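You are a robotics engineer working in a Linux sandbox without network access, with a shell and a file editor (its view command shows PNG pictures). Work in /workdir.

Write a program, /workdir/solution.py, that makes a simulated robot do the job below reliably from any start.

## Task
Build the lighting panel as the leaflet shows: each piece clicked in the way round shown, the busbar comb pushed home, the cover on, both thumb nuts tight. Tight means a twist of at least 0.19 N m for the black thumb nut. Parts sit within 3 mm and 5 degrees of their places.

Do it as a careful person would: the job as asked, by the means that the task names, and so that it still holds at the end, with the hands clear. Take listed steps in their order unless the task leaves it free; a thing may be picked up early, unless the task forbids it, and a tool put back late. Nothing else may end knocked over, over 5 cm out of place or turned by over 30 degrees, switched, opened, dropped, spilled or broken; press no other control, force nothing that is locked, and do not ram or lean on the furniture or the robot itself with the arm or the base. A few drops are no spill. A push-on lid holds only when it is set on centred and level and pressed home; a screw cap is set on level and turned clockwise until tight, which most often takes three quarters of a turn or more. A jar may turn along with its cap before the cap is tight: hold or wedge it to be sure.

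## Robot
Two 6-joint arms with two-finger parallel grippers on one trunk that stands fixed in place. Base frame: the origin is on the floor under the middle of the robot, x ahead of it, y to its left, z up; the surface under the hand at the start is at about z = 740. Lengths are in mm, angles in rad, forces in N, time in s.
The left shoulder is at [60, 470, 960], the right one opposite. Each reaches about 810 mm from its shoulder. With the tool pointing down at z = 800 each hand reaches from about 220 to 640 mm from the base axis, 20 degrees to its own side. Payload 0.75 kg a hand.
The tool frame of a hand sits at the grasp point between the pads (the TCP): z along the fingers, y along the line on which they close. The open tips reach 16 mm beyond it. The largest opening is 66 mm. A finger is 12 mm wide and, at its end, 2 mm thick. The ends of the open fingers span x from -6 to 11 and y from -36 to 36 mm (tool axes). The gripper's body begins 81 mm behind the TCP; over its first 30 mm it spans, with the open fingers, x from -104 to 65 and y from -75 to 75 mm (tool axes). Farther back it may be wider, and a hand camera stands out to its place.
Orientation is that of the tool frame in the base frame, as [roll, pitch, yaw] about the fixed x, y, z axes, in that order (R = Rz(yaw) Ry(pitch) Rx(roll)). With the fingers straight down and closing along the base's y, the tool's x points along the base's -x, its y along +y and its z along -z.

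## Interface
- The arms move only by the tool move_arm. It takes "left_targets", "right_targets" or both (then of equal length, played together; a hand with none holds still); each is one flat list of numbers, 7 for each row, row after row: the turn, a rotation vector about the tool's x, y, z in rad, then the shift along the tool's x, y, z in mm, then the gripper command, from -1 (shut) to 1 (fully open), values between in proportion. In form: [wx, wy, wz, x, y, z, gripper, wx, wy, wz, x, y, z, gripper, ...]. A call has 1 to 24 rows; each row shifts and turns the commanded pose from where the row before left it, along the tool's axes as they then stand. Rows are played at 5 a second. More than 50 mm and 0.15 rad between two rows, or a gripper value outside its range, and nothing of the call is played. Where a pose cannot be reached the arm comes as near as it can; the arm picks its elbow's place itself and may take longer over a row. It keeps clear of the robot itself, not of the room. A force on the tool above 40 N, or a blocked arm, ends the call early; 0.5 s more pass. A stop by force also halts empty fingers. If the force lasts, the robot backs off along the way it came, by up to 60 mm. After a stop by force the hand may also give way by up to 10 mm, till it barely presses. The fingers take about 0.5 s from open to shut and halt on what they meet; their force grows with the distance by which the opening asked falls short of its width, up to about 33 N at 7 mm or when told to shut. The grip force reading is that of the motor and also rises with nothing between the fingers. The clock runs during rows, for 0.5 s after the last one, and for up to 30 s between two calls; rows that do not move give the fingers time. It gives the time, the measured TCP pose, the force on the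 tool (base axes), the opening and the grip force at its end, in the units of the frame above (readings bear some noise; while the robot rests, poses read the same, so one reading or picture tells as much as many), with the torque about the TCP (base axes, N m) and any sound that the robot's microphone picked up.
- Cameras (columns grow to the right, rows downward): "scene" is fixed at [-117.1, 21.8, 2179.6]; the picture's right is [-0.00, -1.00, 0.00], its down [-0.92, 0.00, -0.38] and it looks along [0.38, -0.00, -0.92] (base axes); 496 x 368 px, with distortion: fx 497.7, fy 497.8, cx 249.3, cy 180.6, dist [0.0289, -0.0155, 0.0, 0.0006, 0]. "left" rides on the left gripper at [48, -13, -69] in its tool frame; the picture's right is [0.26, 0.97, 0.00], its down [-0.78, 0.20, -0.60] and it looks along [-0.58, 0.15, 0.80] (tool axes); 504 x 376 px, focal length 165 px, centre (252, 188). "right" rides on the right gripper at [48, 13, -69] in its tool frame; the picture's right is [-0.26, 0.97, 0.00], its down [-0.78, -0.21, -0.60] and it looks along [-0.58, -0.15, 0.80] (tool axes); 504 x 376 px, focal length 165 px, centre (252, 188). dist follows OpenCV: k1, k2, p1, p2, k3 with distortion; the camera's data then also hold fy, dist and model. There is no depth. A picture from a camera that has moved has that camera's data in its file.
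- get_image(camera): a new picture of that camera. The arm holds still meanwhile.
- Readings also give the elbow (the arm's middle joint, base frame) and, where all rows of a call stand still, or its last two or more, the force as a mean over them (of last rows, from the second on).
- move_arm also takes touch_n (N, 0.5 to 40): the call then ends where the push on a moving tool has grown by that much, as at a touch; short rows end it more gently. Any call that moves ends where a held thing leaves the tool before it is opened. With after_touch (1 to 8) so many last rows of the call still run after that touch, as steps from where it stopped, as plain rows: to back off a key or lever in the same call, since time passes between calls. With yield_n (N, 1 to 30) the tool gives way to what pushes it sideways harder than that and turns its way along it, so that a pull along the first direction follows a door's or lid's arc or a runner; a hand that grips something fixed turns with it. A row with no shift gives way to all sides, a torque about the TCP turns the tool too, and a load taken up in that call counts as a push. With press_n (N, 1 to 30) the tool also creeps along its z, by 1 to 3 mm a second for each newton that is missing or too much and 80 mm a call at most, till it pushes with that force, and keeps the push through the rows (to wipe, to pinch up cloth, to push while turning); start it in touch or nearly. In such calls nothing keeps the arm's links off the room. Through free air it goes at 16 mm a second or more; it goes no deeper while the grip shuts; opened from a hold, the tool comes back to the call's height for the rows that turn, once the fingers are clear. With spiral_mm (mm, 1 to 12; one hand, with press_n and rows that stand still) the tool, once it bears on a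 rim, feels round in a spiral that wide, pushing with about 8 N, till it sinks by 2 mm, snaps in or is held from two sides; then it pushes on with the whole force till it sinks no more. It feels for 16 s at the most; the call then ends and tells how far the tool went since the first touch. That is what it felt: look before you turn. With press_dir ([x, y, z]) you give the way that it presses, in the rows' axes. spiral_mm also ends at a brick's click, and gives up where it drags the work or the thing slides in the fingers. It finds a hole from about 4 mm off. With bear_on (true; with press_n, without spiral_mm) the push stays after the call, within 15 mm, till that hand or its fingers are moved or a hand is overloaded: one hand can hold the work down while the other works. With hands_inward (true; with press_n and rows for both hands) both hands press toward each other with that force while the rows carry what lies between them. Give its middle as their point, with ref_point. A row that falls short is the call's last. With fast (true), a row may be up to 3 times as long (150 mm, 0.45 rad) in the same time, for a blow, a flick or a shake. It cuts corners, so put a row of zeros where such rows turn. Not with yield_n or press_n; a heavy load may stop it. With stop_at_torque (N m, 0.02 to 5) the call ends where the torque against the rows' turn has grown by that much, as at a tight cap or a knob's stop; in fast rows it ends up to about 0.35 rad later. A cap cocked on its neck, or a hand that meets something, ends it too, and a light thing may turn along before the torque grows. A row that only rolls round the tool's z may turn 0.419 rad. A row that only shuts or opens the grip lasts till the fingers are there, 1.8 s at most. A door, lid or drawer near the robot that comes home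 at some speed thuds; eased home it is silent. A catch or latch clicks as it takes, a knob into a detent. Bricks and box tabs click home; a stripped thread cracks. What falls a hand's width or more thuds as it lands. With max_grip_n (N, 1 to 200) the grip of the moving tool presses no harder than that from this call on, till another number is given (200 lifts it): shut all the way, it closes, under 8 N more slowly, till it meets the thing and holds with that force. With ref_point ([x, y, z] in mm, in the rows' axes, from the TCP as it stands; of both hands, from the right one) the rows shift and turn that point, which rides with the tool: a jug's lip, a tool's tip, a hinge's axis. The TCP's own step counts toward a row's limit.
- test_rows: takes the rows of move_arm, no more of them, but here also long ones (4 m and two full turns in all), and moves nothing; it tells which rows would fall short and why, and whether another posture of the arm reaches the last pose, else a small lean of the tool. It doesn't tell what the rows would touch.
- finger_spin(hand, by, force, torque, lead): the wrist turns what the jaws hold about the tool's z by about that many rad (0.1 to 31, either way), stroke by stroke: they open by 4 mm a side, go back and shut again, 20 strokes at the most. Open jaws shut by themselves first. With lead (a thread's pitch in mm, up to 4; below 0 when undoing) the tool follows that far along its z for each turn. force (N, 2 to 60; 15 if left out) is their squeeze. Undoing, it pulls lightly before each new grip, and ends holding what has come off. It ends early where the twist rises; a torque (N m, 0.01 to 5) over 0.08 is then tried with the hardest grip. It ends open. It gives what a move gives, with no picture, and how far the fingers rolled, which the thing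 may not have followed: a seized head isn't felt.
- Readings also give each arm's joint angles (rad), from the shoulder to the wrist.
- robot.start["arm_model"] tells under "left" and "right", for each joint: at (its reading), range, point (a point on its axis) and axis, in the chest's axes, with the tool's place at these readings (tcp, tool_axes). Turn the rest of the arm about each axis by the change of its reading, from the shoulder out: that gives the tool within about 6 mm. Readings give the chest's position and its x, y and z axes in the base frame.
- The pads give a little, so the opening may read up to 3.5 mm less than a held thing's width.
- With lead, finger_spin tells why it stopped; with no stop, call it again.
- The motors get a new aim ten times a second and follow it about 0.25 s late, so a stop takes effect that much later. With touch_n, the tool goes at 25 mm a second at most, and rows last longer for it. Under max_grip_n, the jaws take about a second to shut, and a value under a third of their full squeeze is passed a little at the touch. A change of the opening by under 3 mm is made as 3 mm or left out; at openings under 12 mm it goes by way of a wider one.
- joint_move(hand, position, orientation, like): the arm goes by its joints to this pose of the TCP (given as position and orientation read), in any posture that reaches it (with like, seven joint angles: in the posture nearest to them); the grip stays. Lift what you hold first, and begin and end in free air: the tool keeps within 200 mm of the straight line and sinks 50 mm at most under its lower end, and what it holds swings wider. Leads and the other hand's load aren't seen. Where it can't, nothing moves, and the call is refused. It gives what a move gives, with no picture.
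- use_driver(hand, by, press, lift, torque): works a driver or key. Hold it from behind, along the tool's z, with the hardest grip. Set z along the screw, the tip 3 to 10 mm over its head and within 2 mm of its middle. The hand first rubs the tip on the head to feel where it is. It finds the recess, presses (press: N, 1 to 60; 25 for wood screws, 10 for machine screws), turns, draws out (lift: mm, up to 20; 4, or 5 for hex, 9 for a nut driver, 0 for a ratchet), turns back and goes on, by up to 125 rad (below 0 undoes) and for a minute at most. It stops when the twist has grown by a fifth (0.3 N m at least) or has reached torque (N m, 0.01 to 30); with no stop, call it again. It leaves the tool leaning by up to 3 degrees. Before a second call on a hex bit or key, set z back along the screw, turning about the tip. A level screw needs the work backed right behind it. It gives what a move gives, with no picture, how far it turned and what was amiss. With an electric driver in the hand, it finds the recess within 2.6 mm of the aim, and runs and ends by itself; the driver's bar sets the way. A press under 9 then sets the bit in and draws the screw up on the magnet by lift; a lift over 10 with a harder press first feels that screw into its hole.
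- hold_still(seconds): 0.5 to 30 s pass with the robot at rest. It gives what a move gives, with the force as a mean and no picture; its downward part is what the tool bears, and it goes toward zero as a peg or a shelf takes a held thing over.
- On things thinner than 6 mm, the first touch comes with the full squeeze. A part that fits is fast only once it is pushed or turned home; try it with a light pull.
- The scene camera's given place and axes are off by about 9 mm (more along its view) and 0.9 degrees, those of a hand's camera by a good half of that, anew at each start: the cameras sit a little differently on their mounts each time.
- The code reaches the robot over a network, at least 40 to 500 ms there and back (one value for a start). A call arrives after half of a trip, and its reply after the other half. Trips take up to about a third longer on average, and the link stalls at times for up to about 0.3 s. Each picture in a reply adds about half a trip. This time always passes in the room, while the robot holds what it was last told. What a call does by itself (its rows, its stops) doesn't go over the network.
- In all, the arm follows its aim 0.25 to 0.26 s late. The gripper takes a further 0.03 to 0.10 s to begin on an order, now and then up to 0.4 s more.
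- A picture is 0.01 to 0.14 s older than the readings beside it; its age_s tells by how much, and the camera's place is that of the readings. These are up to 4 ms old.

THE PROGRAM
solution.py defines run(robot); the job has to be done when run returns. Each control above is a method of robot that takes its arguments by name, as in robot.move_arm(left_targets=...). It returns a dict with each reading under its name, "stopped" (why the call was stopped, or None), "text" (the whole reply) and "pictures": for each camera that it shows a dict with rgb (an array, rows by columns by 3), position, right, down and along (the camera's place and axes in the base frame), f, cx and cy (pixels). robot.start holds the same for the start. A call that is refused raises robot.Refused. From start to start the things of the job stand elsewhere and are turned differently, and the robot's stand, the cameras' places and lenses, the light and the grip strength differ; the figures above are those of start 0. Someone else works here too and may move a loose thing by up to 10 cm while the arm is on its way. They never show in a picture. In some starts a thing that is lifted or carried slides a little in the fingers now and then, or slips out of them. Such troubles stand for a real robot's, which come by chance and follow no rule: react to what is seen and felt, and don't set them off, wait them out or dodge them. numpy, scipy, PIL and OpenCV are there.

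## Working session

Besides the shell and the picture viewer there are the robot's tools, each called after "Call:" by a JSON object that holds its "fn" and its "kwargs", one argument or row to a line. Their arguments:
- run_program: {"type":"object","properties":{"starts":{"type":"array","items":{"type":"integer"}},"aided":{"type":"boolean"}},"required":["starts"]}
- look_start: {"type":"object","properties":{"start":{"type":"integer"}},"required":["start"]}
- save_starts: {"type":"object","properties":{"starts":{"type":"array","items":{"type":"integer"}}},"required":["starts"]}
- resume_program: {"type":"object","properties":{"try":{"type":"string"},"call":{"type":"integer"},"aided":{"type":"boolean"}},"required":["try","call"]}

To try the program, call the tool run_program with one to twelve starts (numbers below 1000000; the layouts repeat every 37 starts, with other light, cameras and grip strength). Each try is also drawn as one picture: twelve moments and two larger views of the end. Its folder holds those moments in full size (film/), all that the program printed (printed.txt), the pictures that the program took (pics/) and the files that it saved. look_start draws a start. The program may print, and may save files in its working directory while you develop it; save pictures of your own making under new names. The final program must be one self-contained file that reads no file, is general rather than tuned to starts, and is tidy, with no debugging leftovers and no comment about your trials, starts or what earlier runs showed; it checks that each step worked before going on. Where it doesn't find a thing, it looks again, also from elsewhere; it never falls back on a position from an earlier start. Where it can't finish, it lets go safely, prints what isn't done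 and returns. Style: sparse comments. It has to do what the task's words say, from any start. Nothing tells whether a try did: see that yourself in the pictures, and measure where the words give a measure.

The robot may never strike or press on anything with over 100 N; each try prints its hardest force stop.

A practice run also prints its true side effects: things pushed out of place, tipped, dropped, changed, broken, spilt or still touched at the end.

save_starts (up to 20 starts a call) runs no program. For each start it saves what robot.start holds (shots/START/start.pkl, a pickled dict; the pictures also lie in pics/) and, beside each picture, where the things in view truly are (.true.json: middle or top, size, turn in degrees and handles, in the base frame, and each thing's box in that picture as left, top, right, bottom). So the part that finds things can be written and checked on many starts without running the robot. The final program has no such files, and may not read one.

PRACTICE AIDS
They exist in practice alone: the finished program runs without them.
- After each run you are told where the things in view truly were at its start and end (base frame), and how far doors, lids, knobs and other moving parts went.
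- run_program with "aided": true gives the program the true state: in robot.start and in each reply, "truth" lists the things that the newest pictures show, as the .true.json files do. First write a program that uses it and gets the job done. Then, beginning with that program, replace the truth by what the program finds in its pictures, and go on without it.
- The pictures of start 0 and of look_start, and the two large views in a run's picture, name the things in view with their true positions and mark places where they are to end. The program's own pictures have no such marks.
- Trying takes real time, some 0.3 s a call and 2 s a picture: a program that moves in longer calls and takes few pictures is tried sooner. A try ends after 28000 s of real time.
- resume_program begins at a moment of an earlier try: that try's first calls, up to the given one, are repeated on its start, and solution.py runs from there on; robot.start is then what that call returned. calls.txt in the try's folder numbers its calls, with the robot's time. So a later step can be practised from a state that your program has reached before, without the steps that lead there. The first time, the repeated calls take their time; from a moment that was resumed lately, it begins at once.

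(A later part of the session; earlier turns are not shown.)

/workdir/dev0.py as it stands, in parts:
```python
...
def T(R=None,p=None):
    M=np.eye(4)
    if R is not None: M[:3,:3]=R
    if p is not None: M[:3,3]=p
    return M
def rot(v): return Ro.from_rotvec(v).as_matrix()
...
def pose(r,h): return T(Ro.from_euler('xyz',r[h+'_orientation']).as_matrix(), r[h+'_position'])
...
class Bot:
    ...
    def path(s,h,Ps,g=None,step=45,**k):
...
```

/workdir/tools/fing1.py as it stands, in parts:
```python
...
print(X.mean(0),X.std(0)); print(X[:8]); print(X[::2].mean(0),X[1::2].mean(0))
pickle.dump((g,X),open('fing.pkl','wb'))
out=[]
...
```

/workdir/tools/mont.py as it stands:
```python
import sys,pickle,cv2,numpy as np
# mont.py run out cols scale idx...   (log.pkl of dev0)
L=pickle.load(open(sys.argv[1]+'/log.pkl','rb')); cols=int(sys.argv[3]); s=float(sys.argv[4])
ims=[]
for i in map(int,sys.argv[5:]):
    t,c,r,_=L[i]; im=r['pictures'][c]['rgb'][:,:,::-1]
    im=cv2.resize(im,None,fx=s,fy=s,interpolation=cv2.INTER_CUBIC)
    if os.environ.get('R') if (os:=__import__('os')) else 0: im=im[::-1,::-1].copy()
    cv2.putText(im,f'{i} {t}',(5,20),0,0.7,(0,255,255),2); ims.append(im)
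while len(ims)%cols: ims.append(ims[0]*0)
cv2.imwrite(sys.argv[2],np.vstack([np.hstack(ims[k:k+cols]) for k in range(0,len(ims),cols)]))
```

View /workdir/v/a.png

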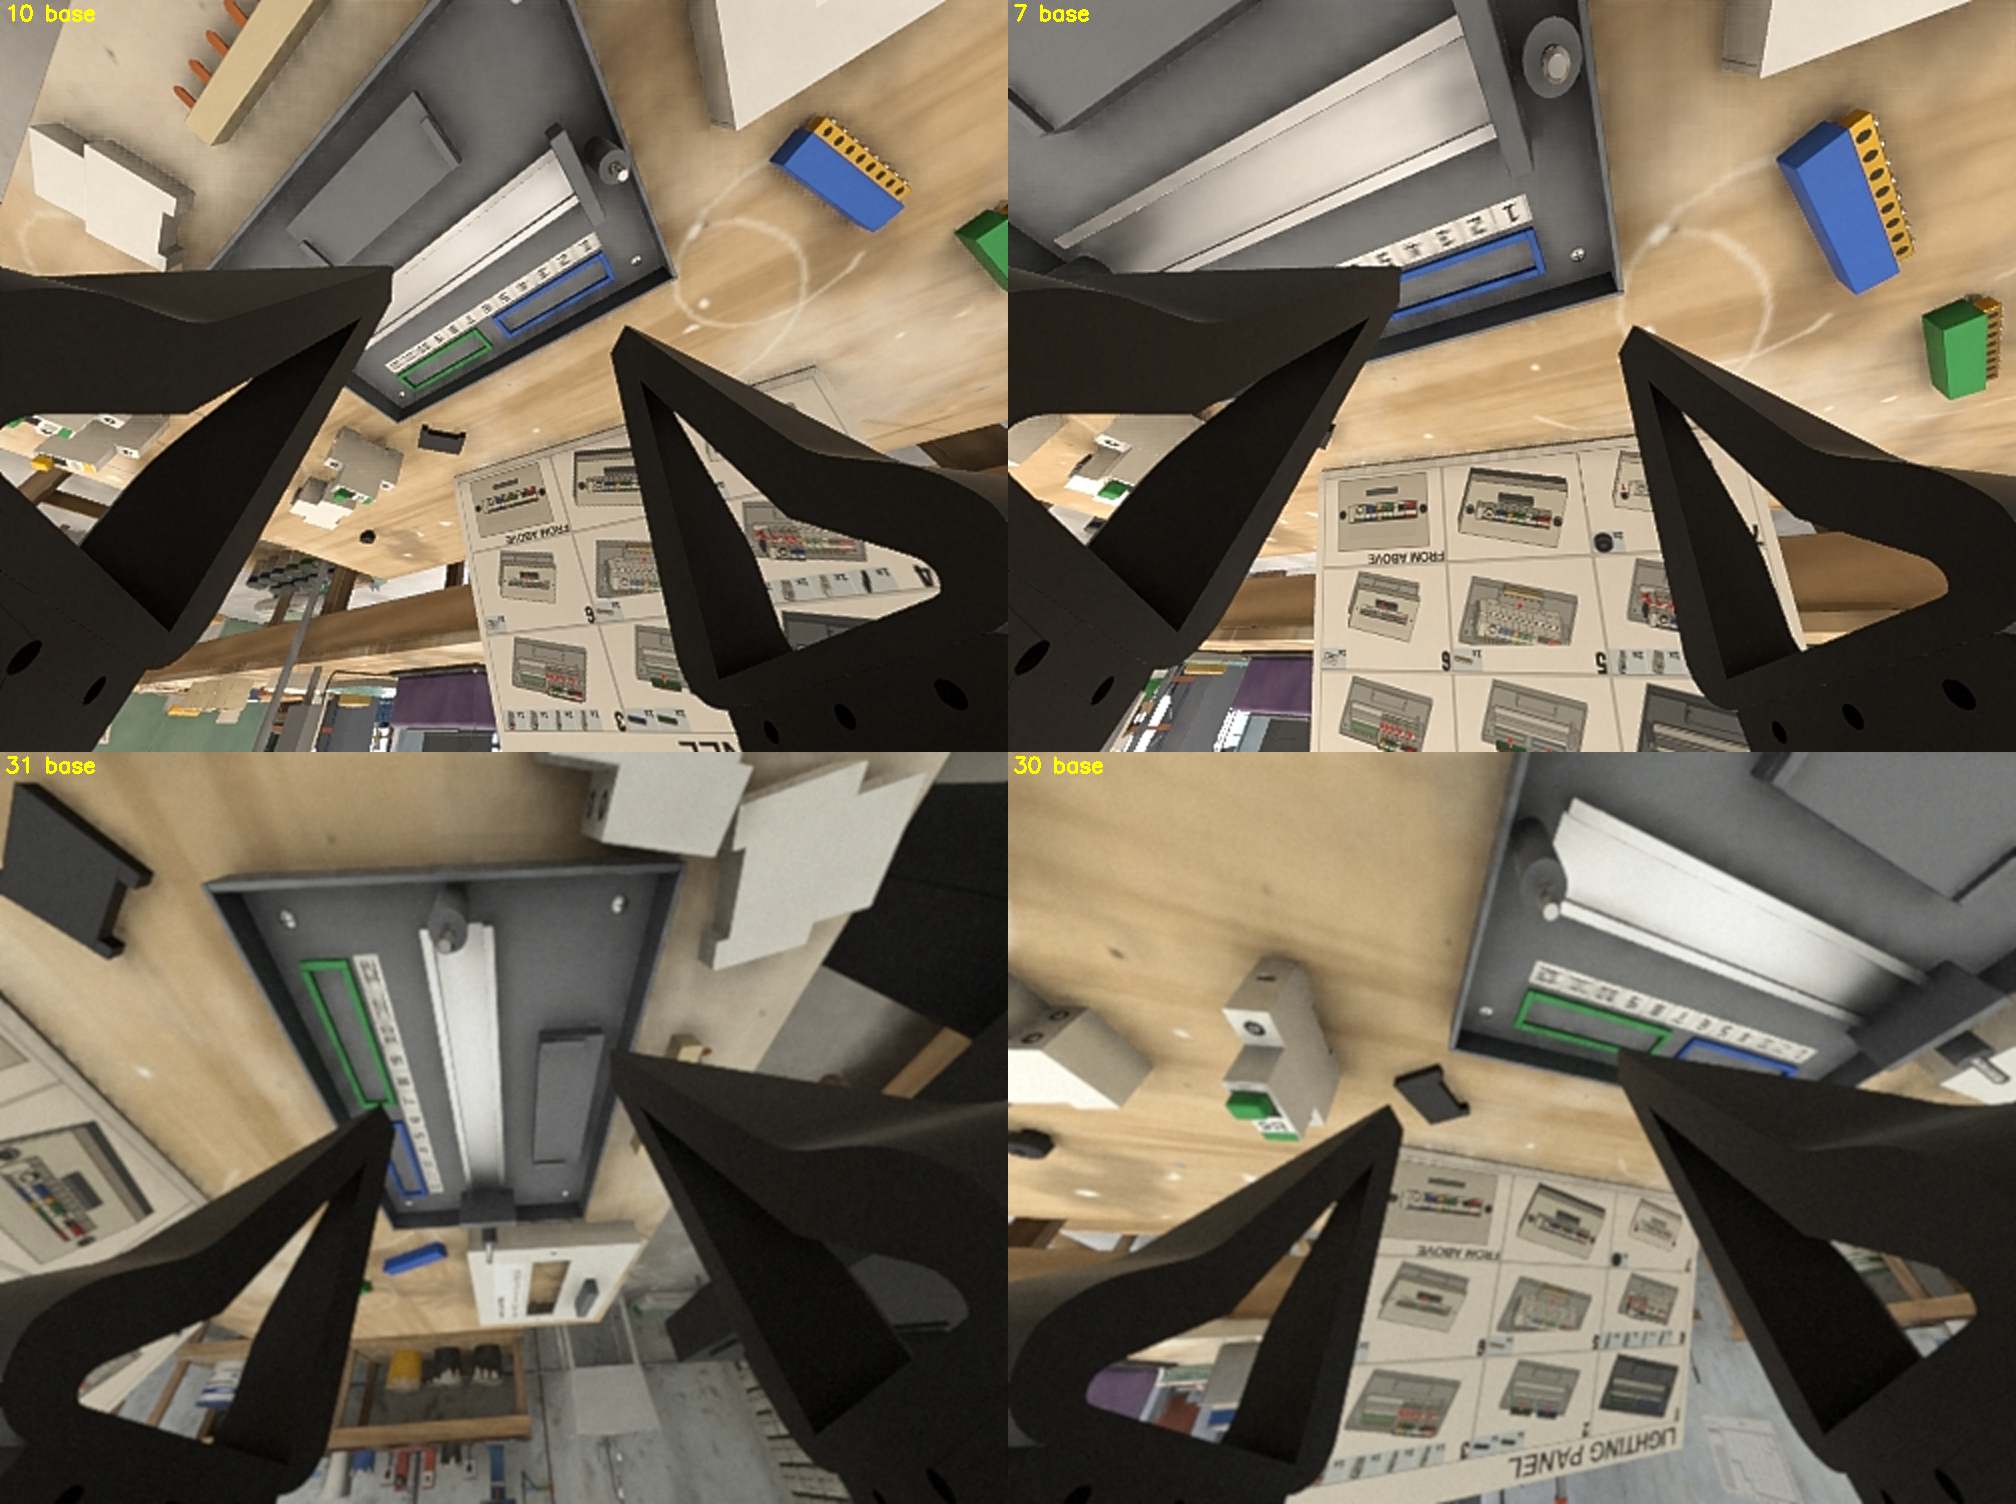

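```bash
cd /workdir; cat > tools/base0.py <<'E'
import sys,re; sys.path.insert(0,'/workdir')
from dev0 import *
from scipy.optimize import least_squares
np.set_printoptions(precision=1,suppress=True,linewidth=170)
S={10:"FL(677,280), FR(398,423), sFL(636,260), sFR(402,394), sNL(516,0), stNL(591,232), stFL(598,246), stNR(386,364), stFR(391,372), bNL(606,252), bFL(613,277), bFR(508,337), bNR(493,319), gNL(478,327), gFL(492,346), gFR(411,395), gNR(397,376), hNL(415,91), hFL(461,160), hNR(287,228), tL(621,174), wNR(544,133), wNL(556,123), wFL(605,218), wFR(593,229)",
7:"FL(615,294), sFL(570,255), stNL(516,193), stFL(524,216), bNL(529,228), bFL(538,273), tL(548,66), wFL(524,174), wFR(505,180), rNR(46,237), hFR(45,133)",
31:"FR(204,133), NR(686,113), NL(586,463), sFR(287,167), sNR(620,152), sNL(566,441), sFL(408,451), stFR(351,205), stNR(375,203), stNL(441,438), gFR(299,211), gNR(350,207), gNL(397,353), gFL(359,358), rFR(420,178), rNR(493,171), tR(444,192), hFR(540,280), hNR(605,283), tL(489,505), bNL(428,444), bFL(398,447)",
30:"FR(442,297), sFR(478,259), stNR(528,209), stFR(521,230), stNL(807,297), gNR(518,238), gFR(507,276), gNL(664,277), rNR(567,46), tR(544,159), bNR(682,288)",
-6:"FL(424,295), NL(293,572), sFL(442,330), sNL(360,545), sNR(901,649), hNL(474,570), hNR(747,620), stNR(837,494), bFL(459,326), bFR(589,339), bNR(589,360), bNL(456,347), gFL(614,338), stFL(454,355), stNL(451,368), wFR(432,355), wNR(405,431), wNL(390,429), wFL(420,353)",
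-9:"FR(443,293), sFR(457,324), sNR(638,355), sFL(255,726), tR(560,269), stNL(383,685), stFL(352,677), stNR(494,341), bFL(281,654), bNL(346,666), bFR(391,440), bNR(432,444), gFL(405,418), gNL(445,424), gFR(452,333), gNR(478,335), rFR(526,333), rNR(568,339), hFL(612,588), hNL(711,604), hFR(602,389)",
-12:"NL(436,404), FL(868,534), sNL(455,460), sFL(798,575), stNL(706,586), stFL(739,594), bNL(749,601), bFL(823,622), wNL(555,478), wNR(549,498), wFL(698,519), wFR(698,544), hNL(380,591), hFL(467,629)",
-5:"FL(495,352), sFL(518,393), sNL(461,717), tL(475,476), wNL(499,563), wNR(517,566), wFL(518,447), wFR(533,449), stFL(539,428), stNL(536,446), stNR(949,503), bFL(542,391), hFL(620,638)"}
L=pickle.load(open('runs/005_start0/log.pkl','rb')); g,X=pickle.load(open('fing.pkl','rb'))
def nominal(h):
    s=1 if h=='left' else -1
    R=np.array([[0.2562*s,0.9666,0],[-0.7757,0.2056*s,-0.5966],[-0.5767,0.1529*s,0.8025]]).T
    return T(Ro.from_matrix(R).as_matrix(),[47.7,-12.65*s,-68.5 if s>0 else -70.1])
def cam(h,x): N=nominal(h); return T(rot(x[3:]*D)@N[:3,:3],N[:3,3]+x[:3])
names=[];obs=[];C0=[];HE=[]
for k,s in S.items():
    t,h,r,l=L[abs(k)]; C0.append(pose(l,h)); HE.append(cam(h,X[int(h=='right')]))
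    for n,u,v in re.findall(r'(\w+)\((\d+),(\d+)\)',s):
        u,v=int(u)+.5,int(v)+.5
        if k<0: u,v=1008-u,752-v
        if n not in names: names.append(n)
        obs.append((len(C0)-1,names.index(n),u/2-252,v/2-188))
obs=np.array(obs); ci=obs[:,0].astype(int); pi=obs[:,1].astype(int); nc=len(C0)
def f(x):
    c=x[:6*nc].reshape(-1,6); P=x[6*nc:].reshape(-1,3)
    Cs=np.array([T(rot(c[i,3:]*D)@C0[i][:3,:3],C0[i][:3,3]+c[i,:3])@HE[i] for i in range(nc)])
    Q=np.einsum('nij,ni->nj',Cs[ci,:3,:3],P[pi]-Cs[ci,:3,3])
    return np.r_[((Q[:,:2]/Q[:,2:]*165.2-obs[:,2:])/0.6).ravel(),(c/[8,8,8,3,3,3]).ravel(),(np.linalg.norm(P[names.index('stNL')]-P[names.index('stNR')])-216)*3]
x=np.r_[np.zeros(6*nc),np.tile([480,60,745.],len(names))]
x=least_squares(f,x).x; r=least_squares(f,x,loss='soft_l1'); x=r.x; print(np.median(abs(r.fun)))
c=x[:6*nc].reshape(-1,6); P=dict(zip(names,x[6*nc:].reshape(-1,3))); 
for k,q in zip(S,c): print(k,q)
o=(P['sFL']+P['sFR']+P['sNL']+P['sNR'])/4; ex=P['sFR']+P['sNR']-P['sFL']-P['sNL']; ey=P['sFR']+P['sFL']-P['sNR']-P['sNL']; ex/=np.linalg.norm(ex); ez=np.cross(ex,ey); ez/=np.linalg.norm(ez); R=np.array([ex,np.cross(ez,ex),ez]); print(o,R*100)
print('; '.join(f'{n} {R@(P[n]-o)}' for n in sorted(names)))
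B=T(R.T,o); pickle.dump({abs(k):np.linalg.inv(B)@T(rot(c[i,3:]*D)@C0[i][:3,:3],C0[i][:3,3]+c[i,:3])@HE[i] for i,k in enumerate(S)},open('base0.pkl','wb'))
E
python3 tools/base0.py; python3 tools/mont.py runs/005_start0 v/a.png 2 2 24 25 26 28
```

```text
0.41214543923745833
10 [ 0.4  4.6 -0.1  2.1  1.1 -2.1]
7 [-2.8  3.6 -4.5  1.1 -0.  -2.3]
31 [ 5.4 -5.8  5.6 -2.5 -0.1  6. ]
30 [ 7.3 -5.5  6.3 -3.1 -0.6  5.4]
-6 [ 0.1  0.4 -0.2  2.2 -0.5 -1.7]
-9 [-2.9  1.4 -2.4  1.2 -0.2 -3. ]
-12 [-0.8 -2.1 -2.   3.4  0.7 -2.3]
-5 [-4.8  2.4 -1.1  1.5 -0.5 -2. ]
[477.   67.8 746.5] [[  4.2 -99.9   3.3]
 [ 99.9   4.2   2. ]
 [ -2.2   3.2  99.9]]
FL [-142.2   98.    19.1]; FR [141.4  96.4  18.9]; NL [-143.7  -98.5   16.3]; NR [ 404.7  876.6 1948.8]; bFL [-107.    80.8    6.5]; bFR [-7.5 83.6  0.6]; bNL [-106.1   57.1    5. ]; bNR [-7.3 59.3  3.9]; gFL [ 8.5 81.5  5. ]; gFR [107.3  79.5   7.3]; gNL [ 9.6 56.5  3.3]; gNR [107.3  57.1   4.1]; hFL [-60.6 -43.2   1. ]; hFR [ 62.8 -42.7   7.9]; hNL [-60.2 -82.3   4.4]; hNR [ 60.  -81.3  11.2]; rFR [119.1  17.4   6.5]; rNR [119.9 -17.6   7.7]; sFL [-124.5   80.     0.2]; sFR [124.7  79.6  -0.2]; sNL [-124.5  -80.    -0.2]; sNR [124.4 -79.6   0.2]; stFL [-107.9   54.6    1.6]; stFR [108.3  53.3   3.8]; stNL [-107.7   43.5   -1. ]; stNR [108.3  42.7   1.1]; tL [-129.5    0.7   58.8]; tR [128.4   0.5  62.4]; wFL [-116.1   26.    36. ]; wFR [-108.7   27.    33.2]; wNL [-116.3  -26.9   32.5]; wNR [-108.4  -26.8   30.6]
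```

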